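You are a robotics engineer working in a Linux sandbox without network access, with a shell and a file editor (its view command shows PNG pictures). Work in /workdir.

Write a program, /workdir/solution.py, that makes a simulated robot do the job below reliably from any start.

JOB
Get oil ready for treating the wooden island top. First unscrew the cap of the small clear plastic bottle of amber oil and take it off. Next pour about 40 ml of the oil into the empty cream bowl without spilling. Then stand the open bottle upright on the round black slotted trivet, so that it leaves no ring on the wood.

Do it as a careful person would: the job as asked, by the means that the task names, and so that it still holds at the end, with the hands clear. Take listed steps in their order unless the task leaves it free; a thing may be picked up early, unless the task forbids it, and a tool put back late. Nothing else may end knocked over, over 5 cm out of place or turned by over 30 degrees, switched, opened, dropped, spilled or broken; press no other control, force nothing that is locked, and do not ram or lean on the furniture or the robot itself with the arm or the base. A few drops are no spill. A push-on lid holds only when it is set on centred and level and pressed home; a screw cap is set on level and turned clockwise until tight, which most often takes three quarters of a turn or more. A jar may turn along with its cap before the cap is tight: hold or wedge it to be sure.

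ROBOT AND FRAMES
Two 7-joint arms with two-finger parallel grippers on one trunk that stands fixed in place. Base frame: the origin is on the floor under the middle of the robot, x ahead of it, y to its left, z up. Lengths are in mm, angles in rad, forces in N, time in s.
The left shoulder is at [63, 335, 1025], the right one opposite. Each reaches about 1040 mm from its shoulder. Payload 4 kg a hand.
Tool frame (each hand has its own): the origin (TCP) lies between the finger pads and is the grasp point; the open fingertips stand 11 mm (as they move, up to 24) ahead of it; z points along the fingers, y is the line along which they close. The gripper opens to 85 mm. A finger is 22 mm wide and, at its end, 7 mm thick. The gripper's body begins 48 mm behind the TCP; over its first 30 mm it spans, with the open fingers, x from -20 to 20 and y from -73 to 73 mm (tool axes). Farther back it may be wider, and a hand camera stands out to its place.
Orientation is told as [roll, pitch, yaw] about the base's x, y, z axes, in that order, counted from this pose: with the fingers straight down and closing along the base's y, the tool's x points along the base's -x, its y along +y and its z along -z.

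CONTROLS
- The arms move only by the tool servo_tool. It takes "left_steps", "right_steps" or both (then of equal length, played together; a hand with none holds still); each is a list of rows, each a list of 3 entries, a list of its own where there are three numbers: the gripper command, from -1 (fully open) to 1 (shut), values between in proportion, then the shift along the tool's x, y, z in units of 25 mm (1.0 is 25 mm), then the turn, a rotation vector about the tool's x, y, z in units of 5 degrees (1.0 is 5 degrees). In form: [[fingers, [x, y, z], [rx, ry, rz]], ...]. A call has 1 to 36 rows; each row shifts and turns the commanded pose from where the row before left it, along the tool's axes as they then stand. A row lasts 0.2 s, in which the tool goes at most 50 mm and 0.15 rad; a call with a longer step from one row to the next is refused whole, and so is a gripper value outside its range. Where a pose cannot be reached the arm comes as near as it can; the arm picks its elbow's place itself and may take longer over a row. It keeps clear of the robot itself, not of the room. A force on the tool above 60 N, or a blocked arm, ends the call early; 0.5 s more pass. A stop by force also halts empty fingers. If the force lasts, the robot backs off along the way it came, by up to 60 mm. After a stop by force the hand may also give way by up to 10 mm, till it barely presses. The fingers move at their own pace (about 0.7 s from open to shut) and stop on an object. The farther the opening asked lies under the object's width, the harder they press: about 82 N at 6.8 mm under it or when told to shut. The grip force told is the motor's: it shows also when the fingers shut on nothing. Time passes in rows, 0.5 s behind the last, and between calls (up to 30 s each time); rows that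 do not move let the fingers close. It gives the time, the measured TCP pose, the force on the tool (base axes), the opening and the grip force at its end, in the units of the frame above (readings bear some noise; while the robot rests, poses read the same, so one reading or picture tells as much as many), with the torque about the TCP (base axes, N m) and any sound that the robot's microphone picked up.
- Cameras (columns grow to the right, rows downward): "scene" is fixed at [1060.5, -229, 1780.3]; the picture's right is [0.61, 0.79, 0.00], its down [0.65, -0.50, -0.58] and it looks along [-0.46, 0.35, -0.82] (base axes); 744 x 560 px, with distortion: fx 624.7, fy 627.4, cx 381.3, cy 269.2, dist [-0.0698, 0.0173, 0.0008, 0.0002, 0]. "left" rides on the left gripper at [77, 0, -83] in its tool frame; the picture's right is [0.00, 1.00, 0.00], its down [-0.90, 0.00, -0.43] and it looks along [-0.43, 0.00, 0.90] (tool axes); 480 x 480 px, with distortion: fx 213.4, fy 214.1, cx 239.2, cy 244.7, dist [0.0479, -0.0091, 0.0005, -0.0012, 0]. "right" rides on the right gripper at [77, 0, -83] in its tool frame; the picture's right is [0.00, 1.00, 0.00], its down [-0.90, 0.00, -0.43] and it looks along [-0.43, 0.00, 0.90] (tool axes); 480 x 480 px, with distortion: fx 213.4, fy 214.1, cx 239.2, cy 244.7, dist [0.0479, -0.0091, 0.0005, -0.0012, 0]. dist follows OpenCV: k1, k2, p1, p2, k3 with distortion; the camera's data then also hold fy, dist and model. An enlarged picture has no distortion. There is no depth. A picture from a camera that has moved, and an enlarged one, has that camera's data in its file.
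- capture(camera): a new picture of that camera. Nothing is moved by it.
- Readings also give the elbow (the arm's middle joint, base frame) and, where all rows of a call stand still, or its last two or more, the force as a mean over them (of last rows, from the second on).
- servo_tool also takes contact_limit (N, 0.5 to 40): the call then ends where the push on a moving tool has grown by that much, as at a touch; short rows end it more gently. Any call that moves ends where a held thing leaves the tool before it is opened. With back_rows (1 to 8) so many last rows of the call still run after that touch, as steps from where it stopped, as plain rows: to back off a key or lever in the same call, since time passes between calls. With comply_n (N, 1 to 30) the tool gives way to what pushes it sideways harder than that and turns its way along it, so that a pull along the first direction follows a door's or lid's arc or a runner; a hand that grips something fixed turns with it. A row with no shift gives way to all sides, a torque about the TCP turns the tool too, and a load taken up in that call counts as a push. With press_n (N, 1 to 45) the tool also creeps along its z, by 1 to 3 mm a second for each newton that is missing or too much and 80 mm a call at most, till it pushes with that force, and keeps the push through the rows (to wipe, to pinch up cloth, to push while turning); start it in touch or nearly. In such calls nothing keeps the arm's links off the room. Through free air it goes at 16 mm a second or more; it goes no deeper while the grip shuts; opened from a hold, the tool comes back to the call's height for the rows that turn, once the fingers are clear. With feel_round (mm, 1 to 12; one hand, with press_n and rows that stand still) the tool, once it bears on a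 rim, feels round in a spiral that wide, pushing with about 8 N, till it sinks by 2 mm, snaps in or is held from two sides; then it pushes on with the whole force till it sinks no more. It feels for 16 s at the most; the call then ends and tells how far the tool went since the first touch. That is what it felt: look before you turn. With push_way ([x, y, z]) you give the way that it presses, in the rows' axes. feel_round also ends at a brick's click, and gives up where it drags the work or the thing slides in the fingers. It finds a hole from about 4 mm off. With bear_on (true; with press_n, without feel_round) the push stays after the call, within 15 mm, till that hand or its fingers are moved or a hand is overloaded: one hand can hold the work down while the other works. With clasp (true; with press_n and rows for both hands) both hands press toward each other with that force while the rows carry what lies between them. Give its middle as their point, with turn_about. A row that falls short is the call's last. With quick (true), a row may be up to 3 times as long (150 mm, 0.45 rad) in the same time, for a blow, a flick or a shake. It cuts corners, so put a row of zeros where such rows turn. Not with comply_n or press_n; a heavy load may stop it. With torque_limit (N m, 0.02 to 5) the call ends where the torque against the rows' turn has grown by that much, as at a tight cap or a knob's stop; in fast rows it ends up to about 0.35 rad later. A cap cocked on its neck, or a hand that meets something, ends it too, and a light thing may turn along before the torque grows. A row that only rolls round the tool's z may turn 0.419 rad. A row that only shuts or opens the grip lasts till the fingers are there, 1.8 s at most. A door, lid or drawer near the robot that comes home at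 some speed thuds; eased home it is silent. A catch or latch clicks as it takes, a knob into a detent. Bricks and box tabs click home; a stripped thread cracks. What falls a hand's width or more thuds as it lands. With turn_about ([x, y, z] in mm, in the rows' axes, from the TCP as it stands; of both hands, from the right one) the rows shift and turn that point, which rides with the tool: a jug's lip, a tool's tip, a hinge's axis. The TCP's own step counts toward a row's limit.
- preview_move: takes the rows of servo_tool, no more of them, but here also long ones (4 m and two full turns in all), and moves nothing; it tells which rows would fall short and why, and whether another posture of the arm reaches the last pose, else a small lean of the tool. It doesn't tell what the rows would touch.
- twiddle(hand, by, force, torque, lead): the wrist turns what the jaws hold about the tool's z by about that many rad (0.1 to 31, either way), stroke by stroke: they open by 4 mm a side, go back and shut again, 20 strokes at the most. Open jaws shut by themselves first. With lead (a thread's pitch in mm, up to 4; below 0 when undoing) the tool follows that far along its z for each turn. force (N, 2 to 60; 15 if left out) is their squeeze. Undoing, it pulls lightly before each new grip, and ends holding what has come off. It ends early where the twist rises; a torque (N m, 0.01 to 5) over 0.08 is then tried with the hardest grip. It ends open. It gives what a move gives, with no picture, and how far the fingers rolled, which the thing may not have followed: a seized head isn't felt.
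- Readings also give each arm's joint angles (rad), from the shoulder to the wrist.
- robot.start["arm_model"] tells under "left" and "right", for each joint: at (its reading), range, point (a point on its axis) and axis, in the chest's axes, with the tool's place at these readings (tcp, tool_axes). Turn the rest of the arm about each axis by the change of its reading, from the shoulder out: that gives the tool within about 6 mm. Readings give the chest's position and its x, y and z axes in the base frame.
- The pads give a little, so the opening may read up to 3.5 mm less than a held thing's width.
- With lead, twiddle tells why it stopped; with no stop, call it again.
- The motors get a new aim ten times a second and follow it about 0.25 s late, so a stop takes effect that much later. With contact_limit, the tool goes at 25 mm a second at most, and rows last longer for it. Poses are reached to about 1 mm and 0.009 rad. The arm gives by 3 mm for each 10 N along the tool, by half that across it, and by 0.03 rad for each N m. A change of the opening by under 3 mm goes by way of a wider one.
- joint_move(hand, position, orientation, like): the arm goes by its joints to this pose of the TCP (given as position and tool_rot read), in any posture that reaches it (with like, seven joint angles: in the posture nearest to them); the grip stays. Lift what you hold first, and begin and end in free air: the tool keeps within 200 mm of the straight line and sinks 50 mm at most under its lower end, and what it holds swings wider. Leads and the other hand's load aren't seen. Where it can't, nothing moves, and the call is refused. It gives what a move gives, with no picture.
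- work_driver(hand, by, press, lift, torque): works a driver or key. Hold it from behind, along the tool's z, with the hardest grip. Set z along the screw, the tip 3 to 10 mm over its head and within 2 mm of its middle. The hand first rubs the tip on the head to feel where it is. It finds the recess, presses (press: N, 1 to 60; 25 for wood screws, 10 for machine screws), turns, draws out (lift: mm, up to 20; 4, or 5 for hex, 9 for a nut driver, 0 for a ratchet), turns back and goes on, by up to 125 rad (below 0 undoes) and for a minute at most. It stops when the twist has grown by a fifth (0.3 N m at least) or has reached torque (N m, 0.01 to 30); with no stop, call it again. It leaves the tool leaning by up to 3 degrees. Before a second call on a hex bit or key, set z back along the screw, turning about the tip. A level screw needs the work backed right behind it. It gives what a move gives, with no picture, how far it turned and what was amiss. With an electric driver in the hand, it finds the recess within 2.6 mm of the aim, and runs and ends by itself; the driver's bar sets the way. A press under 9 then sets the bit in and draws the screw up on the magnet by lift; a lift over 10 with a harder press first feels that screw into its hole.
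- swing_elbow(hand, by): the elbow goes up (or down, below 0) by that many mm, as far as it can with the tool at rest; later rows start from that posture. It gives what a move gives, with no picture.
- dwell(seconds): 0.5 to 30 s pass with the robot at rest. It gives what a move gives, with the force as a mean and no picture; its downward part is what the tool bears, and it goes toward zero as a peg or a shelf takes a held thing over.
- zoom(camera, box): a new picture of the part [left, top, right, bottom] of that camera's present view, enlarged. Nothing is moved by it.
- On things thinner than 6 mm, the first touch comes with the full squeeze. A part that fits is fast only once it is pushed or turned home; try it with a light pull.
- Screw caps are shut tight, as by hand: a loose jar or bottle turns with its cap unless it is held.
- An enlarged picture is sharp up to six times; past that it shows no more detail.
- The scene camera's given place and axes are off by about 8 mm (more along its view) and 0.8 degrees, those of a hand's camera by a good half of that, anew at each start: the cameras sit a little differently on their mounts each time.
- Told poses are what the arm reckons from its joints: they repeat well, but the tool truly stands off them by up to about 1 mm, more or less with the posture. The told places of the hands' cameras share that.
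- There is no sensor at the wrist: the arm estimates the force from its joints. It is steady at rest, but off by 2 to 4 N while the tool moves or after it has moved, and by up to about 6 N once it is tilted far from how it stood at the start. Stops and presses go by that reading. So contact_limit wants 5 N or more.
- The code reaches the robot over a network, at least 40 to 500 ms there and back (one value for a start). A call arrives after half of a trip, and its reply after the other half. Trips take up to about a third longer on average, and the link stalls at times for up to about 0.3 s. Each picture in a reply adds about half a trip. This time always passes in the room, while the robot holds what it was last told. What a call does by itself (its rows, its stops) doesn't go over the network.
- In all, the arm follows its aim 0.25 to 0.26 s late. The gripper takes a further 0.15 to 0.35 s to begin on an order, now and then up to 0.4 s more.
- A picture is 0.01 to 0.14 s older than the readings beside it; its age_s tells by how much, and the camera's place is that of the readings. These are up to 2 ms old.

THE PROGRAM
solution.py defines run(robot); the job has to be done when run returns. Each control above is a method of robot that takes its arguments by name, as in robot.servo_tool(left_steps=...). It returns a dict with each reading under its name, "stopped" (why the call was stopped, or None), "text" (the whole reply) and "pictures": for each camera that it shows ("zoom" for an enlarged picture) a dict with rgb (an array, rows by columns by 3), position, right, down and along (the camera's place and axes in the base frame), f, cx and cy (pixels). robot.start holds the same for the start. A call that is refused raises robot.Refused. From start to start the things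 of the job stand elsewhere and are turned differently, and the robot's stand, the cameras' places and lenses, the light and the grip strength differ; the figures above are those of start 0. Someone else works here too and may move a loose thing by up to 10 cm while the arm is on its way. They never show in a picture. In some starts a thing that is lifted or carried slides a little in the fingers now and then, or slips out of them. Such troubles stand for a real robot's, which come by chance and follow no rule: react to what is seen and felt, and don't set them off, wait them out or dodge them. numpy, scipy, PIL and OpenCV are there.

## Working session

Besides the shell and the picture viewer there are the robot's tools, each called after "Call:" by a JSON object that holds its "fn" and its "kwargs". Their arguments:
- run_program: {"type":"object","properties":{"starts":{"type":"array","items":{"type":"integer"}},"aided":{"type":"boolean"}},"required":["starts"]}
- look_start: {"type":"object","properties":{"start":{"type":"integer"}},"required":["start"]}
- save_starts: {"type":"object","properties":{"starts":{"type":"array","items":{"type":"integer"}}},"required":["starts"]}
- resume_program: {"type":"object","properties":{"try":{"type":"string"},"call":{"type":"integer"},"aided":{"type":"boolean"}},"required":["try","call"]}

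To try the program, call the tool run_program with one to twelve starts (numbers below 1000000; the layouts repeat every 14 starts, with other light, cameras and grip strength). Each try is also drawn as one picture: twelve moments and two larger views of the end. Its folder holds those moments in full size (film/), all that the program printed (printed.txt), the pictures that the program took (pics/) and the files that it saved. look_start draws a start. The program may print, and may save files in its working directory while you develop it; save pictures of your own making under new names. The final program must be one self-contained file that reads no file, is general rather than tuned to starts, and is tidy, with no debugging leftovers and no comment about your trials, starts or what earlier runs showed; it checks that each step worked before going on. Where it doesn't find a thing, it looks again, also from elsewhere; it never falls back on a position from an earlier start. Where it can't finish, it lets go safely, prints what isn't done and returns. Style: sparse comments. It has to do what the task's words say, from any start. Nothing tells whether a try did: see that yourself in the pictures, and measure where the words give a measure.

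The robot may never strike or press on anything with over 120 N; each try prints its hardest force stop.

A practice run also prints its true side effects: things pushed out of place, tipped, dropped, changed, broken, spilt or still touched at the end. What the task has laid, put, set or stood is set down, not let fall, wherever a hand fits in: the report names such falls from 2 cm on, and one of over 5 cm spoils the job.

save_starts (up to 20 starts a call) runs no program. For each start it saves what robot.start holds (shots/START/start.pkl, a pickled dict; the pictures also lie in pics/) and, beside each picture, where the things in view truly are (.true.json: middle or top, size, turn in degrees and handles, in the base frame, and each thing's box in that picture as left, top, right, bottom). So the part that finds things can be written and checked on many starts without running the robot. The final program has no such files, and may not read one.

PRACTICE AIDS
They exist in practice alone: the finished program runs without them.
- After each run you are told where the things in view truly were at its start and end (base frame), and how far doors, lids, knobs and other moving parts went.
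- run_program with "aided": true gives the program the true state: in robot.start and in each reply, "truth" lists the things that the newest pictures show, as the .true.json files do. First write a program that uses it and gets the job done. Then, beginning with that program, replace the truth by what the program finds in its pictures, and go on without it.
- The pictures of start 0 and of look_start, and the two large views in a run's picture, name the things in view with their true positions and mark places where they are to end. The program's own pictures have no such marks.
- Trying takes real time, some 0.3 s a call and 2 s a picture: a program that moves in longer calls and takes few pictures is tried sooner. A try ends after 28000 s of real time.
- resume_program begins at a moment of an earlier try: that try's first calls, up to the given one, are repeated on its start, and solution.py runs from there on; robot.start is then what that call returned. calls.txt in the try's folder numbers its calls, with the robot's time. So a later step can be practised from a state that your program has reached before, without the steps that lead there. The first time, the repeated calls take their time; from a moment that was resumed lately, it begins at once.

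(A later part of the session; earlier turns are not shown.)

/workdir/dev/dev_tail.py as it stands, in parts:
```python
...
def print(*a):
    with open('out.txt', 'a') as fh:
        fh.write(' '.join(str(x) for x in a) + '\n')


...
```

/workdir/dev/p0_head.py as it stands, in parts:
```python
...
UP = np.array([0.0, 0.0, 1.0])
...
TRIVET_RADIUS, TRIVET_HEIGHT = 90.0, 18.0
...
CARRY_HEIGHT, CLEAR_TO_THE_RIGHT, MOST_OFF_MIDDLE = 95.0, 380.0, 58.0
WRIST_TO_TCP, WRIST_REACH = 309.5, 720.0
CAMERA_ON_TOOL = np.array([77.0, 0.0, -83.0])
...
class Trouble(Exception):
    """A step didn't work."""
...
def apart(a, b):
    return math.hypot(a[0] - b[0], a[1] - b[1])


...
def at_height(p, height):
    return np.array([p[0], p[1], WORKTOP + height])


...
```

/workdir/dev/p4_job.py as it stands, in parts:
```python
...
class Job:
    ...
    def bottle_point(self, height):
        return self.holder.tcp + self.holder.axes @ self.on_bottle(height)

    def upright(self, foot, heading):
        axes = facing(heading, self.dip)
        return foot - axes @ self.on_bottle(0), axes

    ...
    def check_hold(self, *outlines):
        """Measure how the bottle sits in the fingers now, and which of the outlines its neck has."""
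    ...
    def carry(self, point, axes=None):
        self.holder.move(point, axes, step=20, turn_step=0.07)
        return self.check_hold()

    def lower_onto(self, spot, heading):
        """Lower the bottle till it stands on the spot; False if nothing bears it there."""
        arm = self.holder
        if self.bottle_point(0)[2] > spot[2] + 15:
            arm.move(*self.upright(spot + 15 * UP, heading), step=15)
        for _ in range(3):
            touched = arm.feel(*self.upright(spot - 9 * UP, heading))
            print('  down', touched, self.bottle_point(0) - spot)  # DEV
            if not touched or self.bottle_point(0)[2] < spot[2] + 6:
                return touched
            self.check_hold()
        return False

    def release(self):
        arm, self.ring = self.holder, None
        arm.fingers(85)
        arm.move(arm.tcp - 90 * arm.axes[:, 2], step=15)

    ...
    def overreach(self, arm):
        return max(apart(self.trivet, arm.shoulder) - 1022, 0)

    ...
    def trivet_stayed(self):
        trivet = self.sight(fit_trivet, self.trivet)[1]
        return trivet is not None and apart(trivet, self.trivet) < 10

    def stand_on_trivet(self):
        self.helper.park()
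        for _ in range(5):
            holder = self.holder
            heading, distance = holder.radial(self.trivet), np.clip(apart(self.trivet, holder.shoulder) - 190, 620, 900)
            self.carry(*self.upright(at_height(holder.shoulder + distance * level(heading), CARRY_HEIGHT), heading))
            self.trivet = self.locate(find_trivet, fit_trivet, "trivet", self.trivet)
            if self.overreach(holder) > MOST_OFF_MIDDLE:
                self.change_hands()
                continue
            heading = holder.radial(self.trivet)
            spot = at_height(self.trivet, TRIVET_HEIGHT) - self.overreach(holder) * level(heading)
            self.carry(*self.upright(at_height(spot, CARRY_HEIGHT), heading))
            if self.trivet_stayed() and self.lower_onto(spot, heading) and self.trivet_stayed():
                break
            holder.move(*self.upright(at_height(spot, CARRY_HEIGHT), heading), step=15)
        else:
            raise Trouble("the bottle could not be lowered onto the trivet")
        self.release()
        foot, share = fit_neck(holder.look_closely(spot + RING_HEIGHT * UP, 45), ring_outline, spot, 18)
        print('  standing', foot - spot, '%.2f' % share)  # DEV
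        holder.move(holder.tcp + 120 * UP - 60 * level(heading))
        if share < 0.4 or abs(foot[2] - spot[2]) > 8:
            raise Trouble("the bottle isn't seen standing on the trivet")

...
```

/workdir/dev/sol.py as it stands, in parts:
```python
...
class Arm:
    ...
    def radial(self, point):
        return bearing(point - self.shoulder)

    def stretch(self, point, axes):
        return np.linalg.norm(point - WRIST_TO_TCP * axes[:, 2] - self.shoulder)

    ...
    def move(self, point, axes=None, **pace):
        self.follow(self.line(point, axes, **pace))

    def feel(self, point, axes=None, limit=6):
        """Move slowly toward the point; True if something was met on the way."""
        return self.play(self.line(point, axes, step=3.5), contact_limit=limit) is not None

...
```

```bash
cd /workdir/dev; cat build.sh try.sh brief.sh show.sh; cat dev_tail.py dev_resume.py; ls /workdir /workdir/tries | head -120
```

```text
#!/bin/bash
cd /workdir/dev; cat p[0-9]_*.py > sol.py; [ -n "$1" ] && grep -v '# DEV$' sol.py > $1; true
#!/bin/bash
cd /workdir/dev; ./build.sh; cat sol.py dev_tail.py > ../solution.py; python3 -m pyflakes ../solution.py 2>/dev/null; python3 -c "import ast;ast.parse(open('../solution.py').read())"
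#!/bin/bash
for d in /workdir/runs/$1_start*; do n=${d##*/}; echo "$n looks=$(grep -c lookout $d/out.txt) tw=$(grep -c twiddle $d/out.txt) lasthold=$(grep hold\  $d/out.txt | tail -1 | sed 's/  */ /g' | cut -c7-32) | $(grep ' tilt ' $d/out.txt | awk '{v[$2]=$3; c[$2]++; if(!($2 in s)){s[$2]=1;o[n++]=$2}} END{for(i=0;i<n;i++) if(v[o[i]]!="0.0") printf "%s:%.1f(%d) ",o[i],v[o[i]],c[o[i]]}') | $(grep -v '^ \|holder' $d/out.txt | grep -v ^Done | cut -c1-100 | tr '\n' ';')"; done
#!/bin/bash
# show.sh run_folder : compact out.txt
grep -v "fit_bowl\|  pool\|truth" /workdir/runs/$1/out.txt | cut -c1-130 | sed 's/array//g; s/np.float64//; s/  */ /g' | awk '/ tilt /{printf "%s:%.1f%s ",($2==l?"":$2),$3,substr($4,1,1);l=$2;t=1;next} {if(t)print "";t=0;print}'


# ---- development logging (not part of the final program)
np.set_printoptions(precision=1, suppress=True, linewidth=170)
_run = run


class _Spy:
    def __init__(self, robot):
        self._r, self.n, self.last = robot, 0, {}
        self.start, self.Refused = robot.start, robot.Refused
        self._truth(robot.start)

    def _truth(self, reply):
        for o in reply.get('truth') or []:
            if o['name'] in ('block oil bottle', 'prep bowl', 'lid') or o['name'] == 'trivet' and 'top' in o:
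                c = np.array(o.get('top', o.get('centre')))
                if o['name'] not in self.last or (o['name'] in ('prep bowl', 'trivet') or self.n < 22) and o['name'] != 'lid' and np.abs(c - self.last[o['name']]).max() > 1.5:
                    print('    [truth]', o['name'], c, o.get('tilt'))
                self.last[o['name']] = c

    def __getattr__(self, name):
        def f(**kw):
            reply = getattr(self._r, name)(**kw)
            self.n += 1
            side = 'left' if 'left_steps' in kw or kw.get('hand') == 'left' else 'right'
            if 'time' in reply and side + '_joint angles' in reply:
                with open('log.txt', 'a') as fh:
                    fh.write('%d %s t=%s %s %s q=%s F=%s w=%s %s | %s\n' % (self.n, name, reply['time'], side, reply[side + '_position'], reply[side + '_joint angles'], reply[side + '_force'], reply[side + '_width'], reply['stopped'], [l for l in reply['text'].split('\n') if 'sound' in l or 'short' in l]))
            else:
                with open('log.txt', 'a') as fh:
                    fh.write('%d %s %s %s\n' % (self.n, name, kw, [(o['name'], o.get('top', o.get('centre')), o.get('tilt')) for o in reply.get('truth') or [] if o['name'] in ('block oil bottle', 'lid')]))
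            self._truth(reply)
            return reply
        return f


def print(*a):
    with open('out.txt', 'a') as fh:
        fh.write(' '.join(str(x) for x in a) + '\n')


def run(robot):
    try:
        _run(_Spy(robot))
    except Exception:
        import traceback, sys
        print(traceback.format_exc()[-700:])
        sys.stdout.write('EXC ' + traceback.format_exc()[-160:])


def _resumed(robot, n):
    import pickle
    start = pickle.load(open('/workdir/shots/%d/start.pkl' % n, 'rb'))
    now = dict(robot.start)
    robot.start = start
    job = Job(robot)
    job.arms[0].readings.update(now)
    return job
/workdir:
dev
pics
runs
shots
solution.py
start0ls: cannot access '/workdir/tries': No such file or directory
```

```bash
cd /workdir/dev; ./show.sh 019_start102 | tail -90
```

```text
holder left [ 748. -112. 915.] [924. 324. 915.] [ 940. -228. 915.] [([-4.6, -2.6, 3.2]), ([ 2. , -2.7, -3.4])]
 lookout [ 756. -108. 915.] -33 -33 [912. 332. 915.]
 cap [ 750.4 -105.1 914.4] 0.79
 cap [ 756.2 -109.4 911.9] 0.72
 cap [ 751.2 -106.8 914.2] 0.92
 cap [ 750.9 -106.5 914.3] 0.86
 cap [ 750.3 -108.9 914.3] 0.86
 hold [ 62.6 2. -12.4] 12.4 ['0.89'] 53.6
the left hand lost what it held
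 lookout [ 748. -108. 915.] -33 -33 [912. 332. 915.]
 cap [ 746.1 -109. 914.1] 0.78
 cap [ 752. -113.2 912. ] 0.70
 cap [ 746.5 -110.4 914.2] 0.90
 cap [ 747. -110.4 914.1] 0.79
 cap [ 746.1 -111.4 914.2] 0.86
 hold [ 63. 1.5 -12.2] 12.5 ['0.85'] 53.2
 hold [ 62.8 1.7 -12. ] 12.5 ['0.86'] 53.2
 hold [ 63.3 2.3 -10.9] 12.7 ['0.84'] 53.2
 twiddle it has come off its thread and is still held 29.6 3
 hold [ 62.9 1.9 -10.6] 12.7 ['0.30', '0.88'] 53.2
 hold [ 61.7 1.3 -13.3] 12.6 ['0.75'] 53.2
 cap spot [ 700. -168. 915.] True [ 700.1 -167.2 940.5]
 found cream bowl [928. 340. 915.]
 hold [ 61.6 1.3 -12.9] 12.6 ['0.71'] 53.2
 hold [ 62.3 2.1 -14.2] 12.5 ['0.90'] 53.2
 hold [ 62.6 1.7 -14.8] 12.5 ['0.89'] 53.2
78.37:0.0F 
 hold [ 62.8 1.8 -14. ] 12.5 ['0.78'] 53.2
80.51:0.0F 
 hold [ 62.4 0.8 -15. ] 12.7 ['0.75'] 53.2
82.72:7.6T :9.6T :9.1T 
 hold [ 63.3 1.3 -14.6] 12.6 ['0.69'] 53.2
84.99:21.8T :23.4T :35.9F :35.9F 
 hold [ 63.6 1. -14.4] 12.6 ['0.79'] 53.2
85.26:37.1F :37.0F :37.0F 
 POURED 37.01187083766869 ((37.26599186342052), np.False_)
 hold [ 62.2 1.5 -13.8] 12.6 ['0.88'] 53.2
 found trivet [ 944. -216. 915.]
 fit_trivet [ 944.8 -217.3 914.1] 0.99
 hold [ 61.4 1.8 -14.3] 12.2 ['0.93'] 53.2
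 fit_trivet [ 944.4 -217.1 914.2] 0.79
 down False [ 0.7 0.3 -1.5]
Stopped: the left arm was stopped: stopped in row 6 (left hand): the arm was blocked; the commanded pose is now the measured one. 
 hold [ 61.4 1.4 -16. ] 12.6 ['0.85'] 52.4
 found trivet [ 944. -216. 915.]
 fit_trivet [ 944.6 -217. 914.1] 1.00
 hold [ 62.3 1.4 -16.5] 12.6 ['0.93'] 52.4
 fit_trivet [ 944.5 -217.2 914.1] 0.79
 down False [ 0.5 -0.6 0.6]
 hold [ 61.9 1.7 -16.4] 13.3 ['0.87'] 52.4
 down True [ 0.1 -0.2 -0.1]
```

```bash
cd /workdir/runs; tail -42 019_start102/log.txt | cut -c1-260; grep -h "  down" 0*_start*/out.txt | awk '{print $2}' | sort | uniq -c; for d in 019_start*; do grep -B0 "stopped in row" $d/log.txt | cut -c1-230| tail -2; done
```

```text
97 zoom {'camera': 'right', 'box': [129, 164, 244, 279]} []
98 dwell t=204.8 right [801.7, 115.8, 1165.4] q=[0.457, 0.759, -0.096, 0.831, -0.124, 0.539, 0.22] F=[-1.1, -0.8, -2.0] w=85.2 None | []
99 zoom {'camera': 'right', 'box': [129, 164, 244, 279]} []
100 dwell t=210.1 right [801.7, 115.8, 1165.4] q=[0.457, 0.759, -0.096, 0.831, -0.124, 0.539, 0.22] F=[-1.0, -0.7, -1.9] w=85.2 None | []
101 zoom {'camera': 'right', 'box': [129, 164, 244, 279]} []
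102 servo_tool t=212.8 left [926.4, 441.1, 1054.5] q=[-0.379, 0.899, -0.567, 1.011, 0.909, 0.379, 0.759] F=[0.0, 1.0, -2.6] w=53.2 None | []
103 dwell t=215.6 right [801.7, 115.7, 1165.4] q=[0.457, 0.759, -0.096, 0.831, -0.124, 0.539, 0.22] F=[-0.7, -0.6, -1.7] w=85.2 None | []
104 servo_tool t=221.3 left [810.1, 515.9, 1082.4] q=[-0.415, 0.637, -0.112, 1.696, 0.408, -0.564, -0.239] F=[0.8, -0.9, -2.0] w=53.2 None | []
105 zoom {'camera': 'right', 'box': [129, 164, 244, 279]} []
106 servo_tool t=227.3 right [430.9, -335.8, 1194.0] q=[0.34, -0.253, 0.257, 1.724, 0.11, 1.138, -0.096] F=[1.2, -0.3, -0.8] w=85.2 None | []
107 servo_tool t=234.7 left [783.4, -123.9, 1077.4] q=[0.485, 0.782, -0.124, 1.401, -0.065, -0.389, 0.141] F=[-1.2, -0.5, -2.5] w=53.2 None | []
108 zoom {'camera': 'left', 'box': [106, 48, 403, 344]} []
109 servo_tool t=239.3 right [771.2, -365.7, 1185.7] q=[0.033, 0.421, 0.391, 1.306, -0.897, 0.749, 0.974] F=[-1.6, -1.1, -0.3] w=85.2 None | []
110 zoom {'camera': 'right', 'box': [83, 119, 306, 342]} []
111 zoom {'camera': 'right', 'box': [131, 169, 248, 286]} []
112 servo_tool t=242.8 left [929.9, -205.4, 1078.8] q=[0.553, 1.293, 0.056, 0.258, -0.133, 0.237, 0.084] F=[-2.1, -0.6, -1.7] w=53.2 None | []
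113 zoom {'camera': 'left', 'box': [106, 49, 400, 343]} []
114 zoom {'camera': 'right', 'box': [131, 169, 248, 286]} []
115 servo_tool t=246.5 left [930.0, -206.4, 1014.5] q=[0.548, 1.328, -0.005, 0.387, -0.129, 0.07, 0.133] F=[-1.8, -0.9, -2.2] w=53.2 None | []
116 servo_tool t=248.6 left [931.0, -205.6, 999.8] q=[0.541, 1.347, -0.03, 0.398, -0.12, 0.035, 0.148] F=[-1.2, -1.2, 2.6] w=53.2 None | []
117 servo_tool t=251.1 left [930.3, -206.9, 1032.8] q=[0.555, 1.332, 0.049, 0.284, -0.129, 0.206, 0.084] F=[-2.0, -0.7, -2.3] w=53.2 stopped in row 6 (left hand): the arm was blocked; the commanded pose is now the measured one | []
118 servo_tool t=252.1 right [770.2, -366.4, 1185.7] q=[0.031, 0.419, 0.391, 1.307, -0.897, 0.749, 0.974] F=[-1.2, -1.4, -1.1] w=85.2 None | []
119 servo_tool t=253.2 right [770.2, -366.5, 1235.4] q=[0.044, 0.414, 0.431, 1.159, -0.813, 0.874, 0.836] F=[0.6, 0.2, -2.8] w=85.2 None | []
120 servo_tool t=257.2 right [430.9, -334.5, 1193.1] q=[0.382, -0.253, 0.274, 1.726, 0.134, 1.141, -0.12] F=[-0.9, -1.2, 0.3] w=85.2 None | []
121 servo_tool t=258.1 right [429.9, -335.4, 1196.0] q=[0.382, -0.257, 0.284, 1.717, 0.122, 1.15, -0.11] F=[-1.4, -0.1, -0.3] w=85.2 None | []
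122 servo_tool t=262.0 left [785.6, -115.7, 1076.7] q=[0.469, 0.782, -0.131, 1.417, -0.058, -0.412, 0.138] F=[-1.3, -1.1, -2.2] w=52.4 None | []
123 zoom {'camera': 'left', 'box': [106, 51, 401, 347]} []
124 servo_tool t=266.6 right [777.5, -358.8, 1184.9] q=[0.054, 0.433, 0.407, 1.295, -0.911, 0.745, 0.977] F=[0.4, -1.4, -0.2] w=85.2 None | []
125 zoom {'camera': 'right', 'box': [81, 120, 304, 343]} []
126 zoom {'camera': 'right', 'box': [132, 172, 251, 291]} []
127 servo_tool t=271.1 left [931.1, -206.3, 1082.1] q=[0.552, 1.314, 0.059, 0.194, -0.122, 0.283, 0.068] F=[-2.3, -1.7, -1.9] w=52.4 None | []
128 zoom {'camera': 'left', 'box': [102, 49, 404, 351]} []
129 zoom {'camera': 'right', 'box': [133, 172, 251, 290]} []
130 servo_tool t=274.0 left [931.6, -207.1, 1010.9] q=[0.548, 1.346, 0.005, 0.351, -0.122, 0.099, 0.124] F=[-1.2, -1.1, -1.8] w=52.4 None | []
131 servo_tool t=275.9 left [931.4, -207.1, 1000.5] q=[0.543, 1.354, -0.026, 0.379, -0.119, 0.049, 0.141] F=[-0.4, -1.6, 3.4] w=52.4 None | []
132 servo_tool t=278.4 left [932.9, -207.2, 1039.5] q=[0.552, 1.356, 0.052, 0.206, -0.12, 0.264, 0.073] F=[-0.4, -0.2, -1.6] w=52.4 stopped in row 6 (left hand): the arm was blocked; the commanded pose is now the measured one | []
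133 servo_tool t=282.4 left [750.0, -113.1, 1071.3] q=[0.483, 0.728, -0.136, 1.546, -0.059, -0.48, 0.14] F=[-0.2, 0.5, -1.6] w=52.4 None | []
134 zoom {'camera': 'left', 'box': [100, 44, 406, 351]} []
135 servo_tool t=285.6 left [748.1, -111.1, 999.7] q=[0.478, 0.838, -0.141, 1.593, -0.035, -0.621, 0.133] F=[-1.2, -1.3, -2.4] w=52.4 None | []
136 servo_tool t=288.2 left [748.8, -110.9, 982.2] q=[0.473, 0.873, -0.145, 1.599, -0.024, -0.665, 0.124] F=[0.1, -1.3, 0.1] w=52.4 stopped in row 8 (left hand): the force on the tool changed by as much as was asked; the commanded pose now lies on the row's li
137 servo_tool t=289.7 left [748.7, -110.9, 982.2] q=[0.473, 0.873, -0.145, 1.599, -0.024, -0.665, 0.124] F=[0.5, -1.4, -0.1] w=85.2 None | []
138 servo_tool t=292.6 left [675.1, -62.6, 1001.3] q=[0.447, 0.716, -0.161, 1.913, -0.019, -0.822, 0.113] F=[-1.6, -1.4, 0.1] w=85.2 None | []
      2 False
     58 True
      4 stopped
--
105 servo_tool t=211.4 left [837.8, -234.0, 999.9] q=[0.518, 1.14, -0.283, 0.918, -0.229, -0.272, 0.473] F=[-0.4, 0.0, 1.6] w=52.4 stopped in row 8 (left hand): the force on the tool changed by as much as was asked; the commanded 
--
97 servo_tool t=199.0 left [866.2, -99.8, 999.0] q=[0.552, 1.011, 0.145, 1.192, 0.119, -0.424, -0.227] F=[1.6, 1.6, 1.8] w=52.9 stopped in row 7 (left hand): the force on the tool changed by as much as was asked; the commanded pos
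--
136 servo_tool t=288.2 left [748.8, -110.9, 982.2] q=[0.473, 0.873, -0.145, 1.599, -0.024, -0.665, 0.124] F=[0.1, -1.3, 0.1] w=52.4 stopped in row 8 (left hand): the force on the tool changed by as much as was asked; the commanded
--
111 servo_tool t=227.3 right [939.4, -305.2, 999.4] q=[0.265, 0.983, 0.464, 1.365, 0.208, -0.565, -0.543] F=[-1.4, -1.7, 2.0] w=53.6 stopped in row 7 (right hand): the force on the tool changed by as much as was asked; the command
--
121 servo_tool t=245.5 left [675.6, -102.3, 1002.5] q=[0.63, 0.738, 0.038, 1.845, 0.035, -0.794, -0.044] F=[0.4, 0.2, -0.1] w=51.7 stopped in row 7 (left hand): the force on the tool changed by as much as was asked; the commanded 
--
121 servo_tool t=259.5 left [770.4, -257.0, 999.8] q=[0.552, 1.049, -0.295, 1.134, -0.15, -0.384, 0.389] F=[1.9, -2.7, -0.4] w=51.5 stopped in row 8 (left hand): the force on the tool changed by as much as was asked; the commanded
--
105 servo_tool t=224.1 left [816.7, -215.5, 1000.1] q=[0.668, 1.049, 0.105, 1.089, 0.091, -0.353, -0.175] F=[0.2, 2.3, -1.1] w=53.3 stopped in row 7 (left hand): the force on the tool changed by as much as was asked; the commanded
--
95 servo_tool t=190.8 left [658.9, -223.0, 1000.0] q=[0.808, 0.841, 0.117, 1.621, 0.065, -0.695, -0.134] F=[-0.2, -2.0, 0.2] w=52.8 stopped in row 7 (left hand): the force on the tool changed by as much as was asked; the commanded
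--
115 servo_tool t=270.5 left [742.4, -73.8, 1006.3] q=[0.733, 0.784, 0.33, 1.688, 0.175, -0.637, -0.351] F=[-0.8, -0.1, 1.6] w=51.6 stopped in row 7 (left hand): the force on the tool changed by as much as was asked; the commanded 
--
102 servo_tool t=216.6 left [788.3, -23.7, 999.6] q=[0.86, 0.923, 0.703, 1.653, 0.258, -0.737, -0.721] F=[-3.9, 0.8, 3.3] w=51.6 stopped in row 8 (left hand): the force on the tool changed by as much as was asked; the commanded po
--
136 servo_tool t=245.6 left [782.5, -258.7, 1014.2] q=[0.764, 1.03, 0.197, 1.089, 0.204, -0.339, -0.351] F=[0.6, 0.4, 0.1] w=51.6 stopped in row 7 (left hand): the force on the tool changed by as much as was asked; the commanded p
--
121 servo_tool t=269.9 left [783.0, -34.9, 1003.3] q=[0.384, 0.798, -0.133, 1.599, -0.072, -0.536, 0.152] F=[-0.3, 2.2, -0.8] w=51.7 stopped in row 8 (left hand): the force on the tool changed by as much as was asked; the commande
```

```bash
cd /workdir/dev; python3 - <<'E'
import re
s=open('p4_job.py').read()
old=s[s.index("        for _ in range(3):\n            touched = arm.feel(*self.upright(spot - 9"):s.index("    def release(self):")]
new='''        for _ in range(3):
            touched = arm.feel(*self.upright(spot - 13 * UP, heading))
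            gap = self.bottle_point(0)[2] - spot[2]
            print('  down', touched, self.bottle_point(0) - spot)  # DEV
            if gap < 6:
                return touched or gap > -6
            self.check_hold()
        return False

'''
s=s.replace(old,new)
s=s.replace("return max(apart(self.trivet, arm.shoulder) - 1022, 0)","return max(apart(self.trivet, arm.shoulder) - FARTHEST_STAND, 0)")
old=s[s.index("            self.carry(*self.upright(at_height(spot, CARRY_HEIGHT), heading))\n            if self.trivet_stayed()"):s.index("        else:\n            raise Trouble(\"the bottle could not be lowered")]
new='''            self.carry(*self.upright(spot + 40 * UP, heading))
            if self.trivet_stayed() and self.lower_onto(spot, heading) and self.trivet_stayed():
                break
            holder.move(*self.upright(spot + 40 * UP, heading), step=15)
'''
s=s.replace(old,new)
open('p4_job.py','w').write(s)
h=open('p0_head.py').read()
h=h.replace("WRIST_TO_TCP, WRIST_REACH = 309.5, 720.0","WRIST_TO_TCP, WRIST_REACH, FARTHEST_STAND = 309.5, 720.0, 1016.0")
open('p0_head.py','w').write(h)
E
grep -n "1022\|1045" p*.py kin.py; cat kin.py | head -120
```

```text
p4_job.py:52:            return min(965 - apart(self.bowl, arm.shoulder), 1045 - apart(self.trivet, arm.shoulder),
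"""Kinematic dry run of the job with perfect vision."""
import sys, pickle, math, numpy as np, types, io, contextlib, warnings
import base, sol
from sol import *
warnings.simplefilter('ignore')
np.set_printoptions(precision=1, suppress=True, linewidth=200)
START = pickle.load(open('/workdir/shots/0/start.pkl', 'rb'))
LAY = [(705,40,792,242,817,-116),(791,75,742,266,829,-95),(865,-81,758,234,836,-236),(653,59,807,292,864,-102),(752,-106,930,343,945,-219),(758,-54,685,187,940,-305),(660,202,853,378,674,-98),(792,56,768,413,771,-254),(661,11,793,387,821,-220),(500,-2,746,212,661,-223),(682,154,692,314,740,-76),(634,-63,916,249,789,-28),(693,-14,792,234,778,-250),(834,206,670,338,780,-33)]

class Fake:
    class Refused(Exception): pass
    def __init__(self):
        self.start = START
        self.ch = {s: base.Chain(START['arm_model'][s], np.array(START['chest position']), START['chest axes']) for s in ('left', 'right')}
        self.q = {s: np.array(START[s + '_joint angles'], float) for s in self.ch}
        self.w = {s: 85.0 for s in self.ch}
        self.log = {s: [] for s in self.ch}
        self.trace = []
    def reply(self, stopped=None):
        r = {'stopped': stopped, 'time': 0, 'strokes': 3}
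        for s in self.ch:
            p, R, _, _ = self.ch[s].forward(self.q[s])
            r[s + '_position'] = p; r[s + '_tool_rot'] = base.to_rpy(R); r[s + '_joint angles'] = self.q[s].copy(); r[s + '_width'] = self.w[s]
        return r
    def ik(self, s, p, R):
        c, q = self.ch[s], self.q[s]
        for it in range(12):
            tp, tr, pts, axs = c.forward(q)
            e = np.r_[(p - tp) / 300, base.rotvec(R @ tr.T)]
            if np.abs(e).max() < 5e-4 and it: break
            j = np.vstack([np.cross(axs, tp - pts).T / 300, axs.T])
            dq = j.T @ np.linalg.solve(j @ j.T + 1e-3 * np.eye(6), e)
            if it == 0:
                n = np.linalg.svd(j)[2][-1]
                dq = dq - np.clip(0.04 * (n @ (q * [1, 0, 1, 0, .3, 0, .3])), -0.04, 0.04) * n
            q = np.clip(q + dq * min(1, 0.2 / np.abs(dq).max()), c.lo, c.hi)
        self.q[s] = q
        self.log[s].append(q)
    def servo_tool(self, left_steps=None, right_steps=None, contact_limit=None):
        s = 'left' if left_steps else 'right'
        p, R, _, _ = self.ch[s].forward(self.q[s])
        stopped = None
        for g, d, r in left_steps or right_steps:
            if np.linalg.norm(d) > 2 or np.linalg.norm(r) * 5 * DEG > (0.419 if np.hypot(r[0], r[1]) < 1e-3 else 0.15): raise self.Refused('long row')
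            p = p + R @ np.array(d) * 25; R = R @ Rotation.from_rotvec(np.array(r) * 5 * DEG).as_matrix()
            self.ik(s, p, R)
            o = (1 - g) * 42.5
            self.w[s] = 53.0 if abs(o - 47) < 0.1 else 29.5 if o < 30 else 24.5 if abs(o - 18) < .1 else o
            if contact_limit and (R @ np.array(d))[2] < 0:
                j = self.job
                if s == j.holder.side and j.ring is not None and (p + R @ j.on_bottle(0))[2] < WORKTOP + (18 if apart(p, j.trivet) < 90 else 0): stopped = 'touch'; break
                if s == j.helper.side and p[2] < WORKTOP + 24: stopped = 'touch'; break
        self.trace.append((s, p.round(), self.q[s].round(2)))
        return self.reply(stopped)
    def twiddle(self, hand, **k):
        self.q[hand][6] = 2.7; self.w[hand] = 29.5; self.job.off = True
        return self.reply('off')
    def dwell(self, seconds): return self.reply()

Arm.calibrate = lambda self, pic: (setattr(self, 'whole_view', None), True)[1]
Arm.look = lambda self: None
Arm.look_closely = lambda self, p, r: None
class _V:
    def wood(self): return None
sol.View = lambda *a: None
sol.find_any_bowls = lambda v: []
sol.seen_mean = lambda *a, **k: 1.0 * (GRID[..., 0] > 610) * (1 + 1e-5 * GRID[..., 0])
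sol.fit_neck = lambda v, o, spot, r: (spot, 1.0)

class Dry(Job):
    off = False
    def search(self, finder, name, view, arms): return self.truth[name].copy()
    def note_bowl(self, view): pass
    def check_hold(self, *o):
        if self.off: self.neck = ring_outline
        return True
    def sight_neck(self, reach): return True
    def sight(self, fitter, place): return None, place
    def settled_pool(self): return max(self.tilt() - 81, 0) * 8.5
    def free_spots(self, view): return Job.free_spots(self, _V())
sol.read_pool = lambda *a: None

def dry(lay):
    robot = Fake(); job = Dry(robot); robot.job = job
    job.truth = {n: at_height(lay[2 * i:2 * i + 2], 0) for i, n in enumerate(('bottle', 'cream bowl', 'trivet'))}
    msg = ''
    with contextlib.redirect_stdout(io.StringIO()):
        try:
            for step in (job.survey, job.take_bottle, job.open_bottle, job.pour, job.stand_on_trivet):
                step()
        except (Trouble, Fake.Refused) as t:
            msg = step.__name__ + ': ' + str(t)
    return robot, job, msg

def summary(robot, job):
    out = []
    for a in (job.holder, job.helper):
        q = np.array(robot.log[a.side])[14:]
        out.append('%s %s q2>%.1f q4 %.1f-%.1f q6 %.1f' % (a.side[0], abs(q)[:, [0, 2, 4, 6]].max(0), q[:, 1].min(), q[:, 3].min(), q[:, 3].max(), abs(q[:, 5]).max()))
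    return ' | '.join(out)

def one(k):
    rng = np.random.default_rng(k)
    a, b, c = rng.integers(0, 14, 3)
    while True:
        lay = np.r_[LAY[a][:2], LAY[b][2:4], LAY[c][4:]] + rng.normal(0, 35, 6)
        if apart(lay[:2], lay[2:4]) > 150 and apart(lay[:2], lay[4:]) > 140: break
        a, b, c = rng.integers(0, 14, 3)
    robot, job, msg = dry(lay)
    q = np.array(robot.log[job.holder.side])[14:]
    return k, lay.round(), msg, summary(robot, job), abs(q)[:, [0, 2, 4, 6]].max()

if __name__ == '__main__':
    if len(sys.argv) == 1:
        for i, lay in enumerate(LAY):
            robot, job, msg = dry(np.array(lay, float))
            print(i, summary(robot, job), msg)
    else:
        res = multiprocessing.Pool().map(one, range(int(sys.argv[1])))
```

```bash
cd /workdir/dev; python3 - <<'E'
s=open('p4_job.py').read()
s=s.replace('''        return max(apart(self.trivet, arm.shoulder) - FARTHEST_STAND, 0)
''','''        """How far short of the trivet's middle that arm would have to stand the bottle."""
        above = at_height(self.trivet, TRIVET_HEIGHT + 40)
        return max(arm.stretch(*self.upright(above, arm.radial(above))) - WRIST_REACH + 2, 0)
''')
open('p4_job.py','w').write(s)
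h=open('p0_head.py').read()
h=h.replace("WRIST_TO_TCP, WRIST_REACH, FARTHEST_STAND = 309.5, 720.0, 1016.0","WRIST_TO_TCP, WRIST_REACH = 309.5, 720.0")
open('p0_head.py','w').write(h)
E
./build.sh; python3 kin.py; python3 kin.py 400 | tail -15
```

```text
0 l [0.8 0.4 1.1 0.5] q2>-0.1 q4 1.3-2.4 q6 1.5 | r [0.6 0.3 0.6 2.7] q2>-0.3 q4 0.6-1.7 q6 1.7 
1 l [0.5 0.4 1.  0.7] q2>-0.0 q4 1.3-2.3 q6 1.5 | r [0.6 0.3 0.5 2.7] q2>-0.3 q4 0.6-1.7 q6 1.7 
2 l [0.6 0.2 1.  0.7] q2>0.1 q4 0.9-2.3 q6 1.5 | r [0.6 0.3 0.7 2.7] q2>-0.3 q4 0.6-1.7 q6 1.7 
3 l [0.8 0.4 1.3 0.9] q2>-0.1 q4 1.2-2.4 q6 1.5 | r [0.6 0.3 0.6 2.7] q2>-0.3 q4 0.6-1.7 q6 1.7 
4 l [0.6 0.6 0.9 1.1] q2>0.0 q4 0.4-2.1 q6 1.5 | r [0.6 0.3 0.7 2.7] q2>-0.3 q4 0.6-1.7 q6 1.7 
5 r [0.6 0.4 1.2 0.8] q2>-0.0 q4 1.3-2.2 q6 1.3 | l [0.5 0.3 0.1 2.7] q2>-0.3 q4 0.6-2.1 q6 1.7 
6 l [0.6 0.4 1.5 0.9] q2>-0.1 q4 1.4-2.4 q6 1.5 | r [0.6 0.3 0.3 2.7] q2>-0.3 q4 0.6-2.0 q6 1.7 
7 l [0.6 0.3 1.2 0.6] q2>-0.0 q4 1.1-2.4 q6 1.5 | r [0.6 0.4 0.6 2.7] q2>-0.3 q4 0.6-1.9 q6 1.7 
8 l [0.9 0.4 1.3 0.8] q2>-0.1 q4 1.0-2.4 q6 1.5 | r [0.6 0.4 0.7 2.7] q2>-0.3 q4 0.6-1.7 q6 1.7 
9 l [1.  0.5 1.7 0.9] q2>-0.1 q4 1.4-2.4 q6 1.5 | r [0.6 0.3 0.2 2.7] q2>-0.4 q4 0.6-2.1 q6 1.7 
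10 l [1.1 0.4 1.4 0.8] q2>-0.1 q4 1.4-2.4 q6 1.5 | r [0.6 0.4 0.3 2.7] q2>-0.3 q4 0.6-1.9 q6 1.7 
11 l [1.  0.6 1.  1. ] q2>-0.1 q4 1.1-2.4 q6 1.5 | r [0.6 0.3 0.4 2.7] q2>-0.3 q4 0.6-1.7 q6 1.7 
12 l [0.7 0.3 1.1 0.6] q2>-0.1 q4 1.1-2.3 q6 1.5 | r [0.6 0.4 0.7 2.7] q2>-0.3 q4 0.6-1.9 q6 1.7 
13 l [0.7 0.5 1.4 1. ] q2>-0.0 q4 1.4-2.4 q6 1.5 | r [0.6 0.4 0.4 2.7] q2>-0.3 q4 0.6-1.8 q6 1.7 
0 failed of 400
57 [ 687.  174.  887.  267.  971. -257.]  r [0.6 0.8 3.  2.7] q2>-0.3 q4 0.6-2.1 q6 1.7 | l 
60 [ 893. -125.  885.  381.  981. -244.]  r [0.6 0.3 0.3 2.7] q2>-0.3 q4 0.6-1.9 q6 1.7 | l 
104 [ 478.   -2.  916.  251. 1021. -229.]  r [0.6 0.3 1.8 2.7] q2>-0.3 q4 0.6-2.3 q6 1.7 | l 
121 [ 662.   21.  844.  408.  974. -314.]  r [0.6 0.4 0.5 2.7] q2>-0.3 q4 0.6-2.4 q6 1.7 | l 
130 [ 656.  161.  855.  428.  944. -300.]  r [0.6 0.9 0.6 2.7] q2>-0.3 q4 0.6-2.2 q6 1.7 | l 
177 [ 460.   -6.  884.  371.  957. -274.]  r [0.6 0.3 1.8 2.7] q2>-0.3 q4 0.6-2.3 q6 1.7 | l 
179 [ 877.  199.  856.  427.  960. -279.]  r [0.9 0.5 0.8 2.7] q2>-0.3 q4 0.6-1.9 q6 1.7 | l 
202 [ 827.  -95.  890.  396.  971. -283.]  r [0.6 0.3 0.2 2.7] q2>-0.3 q4 0.6-2.1 q6 1.7 | l 
276 [ 641.   53.  910.  228.  926. -341.]  r [0.6 0.3 0.5 2.7] q2>-0.3 q4 0.6-2.4 q6 1.7 | l 
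284 [ 632.   77.  842.  394.  949. -282.]  r [0.6 0.3 0.3 2.7] q2>-0.3 q4 0.6-2.4 q6 1.7 | l 
371 [ 804.  186.  981.  347.  932. -329.]  r [1.2 0.9 1.1 2.7] q2>-0.3 q4 0.6-2.0 q6 1.7 | l 
387 [ 813.  -50.  836.  371.  952. -318.]  r [0.7 0.4 0.3 2.7] q2>-0.3 q4 0.6-2.1 q6 1.7 | l 
```

```bash
cd /workdir/dev; ./try.sh
```

```text
(no output)
```

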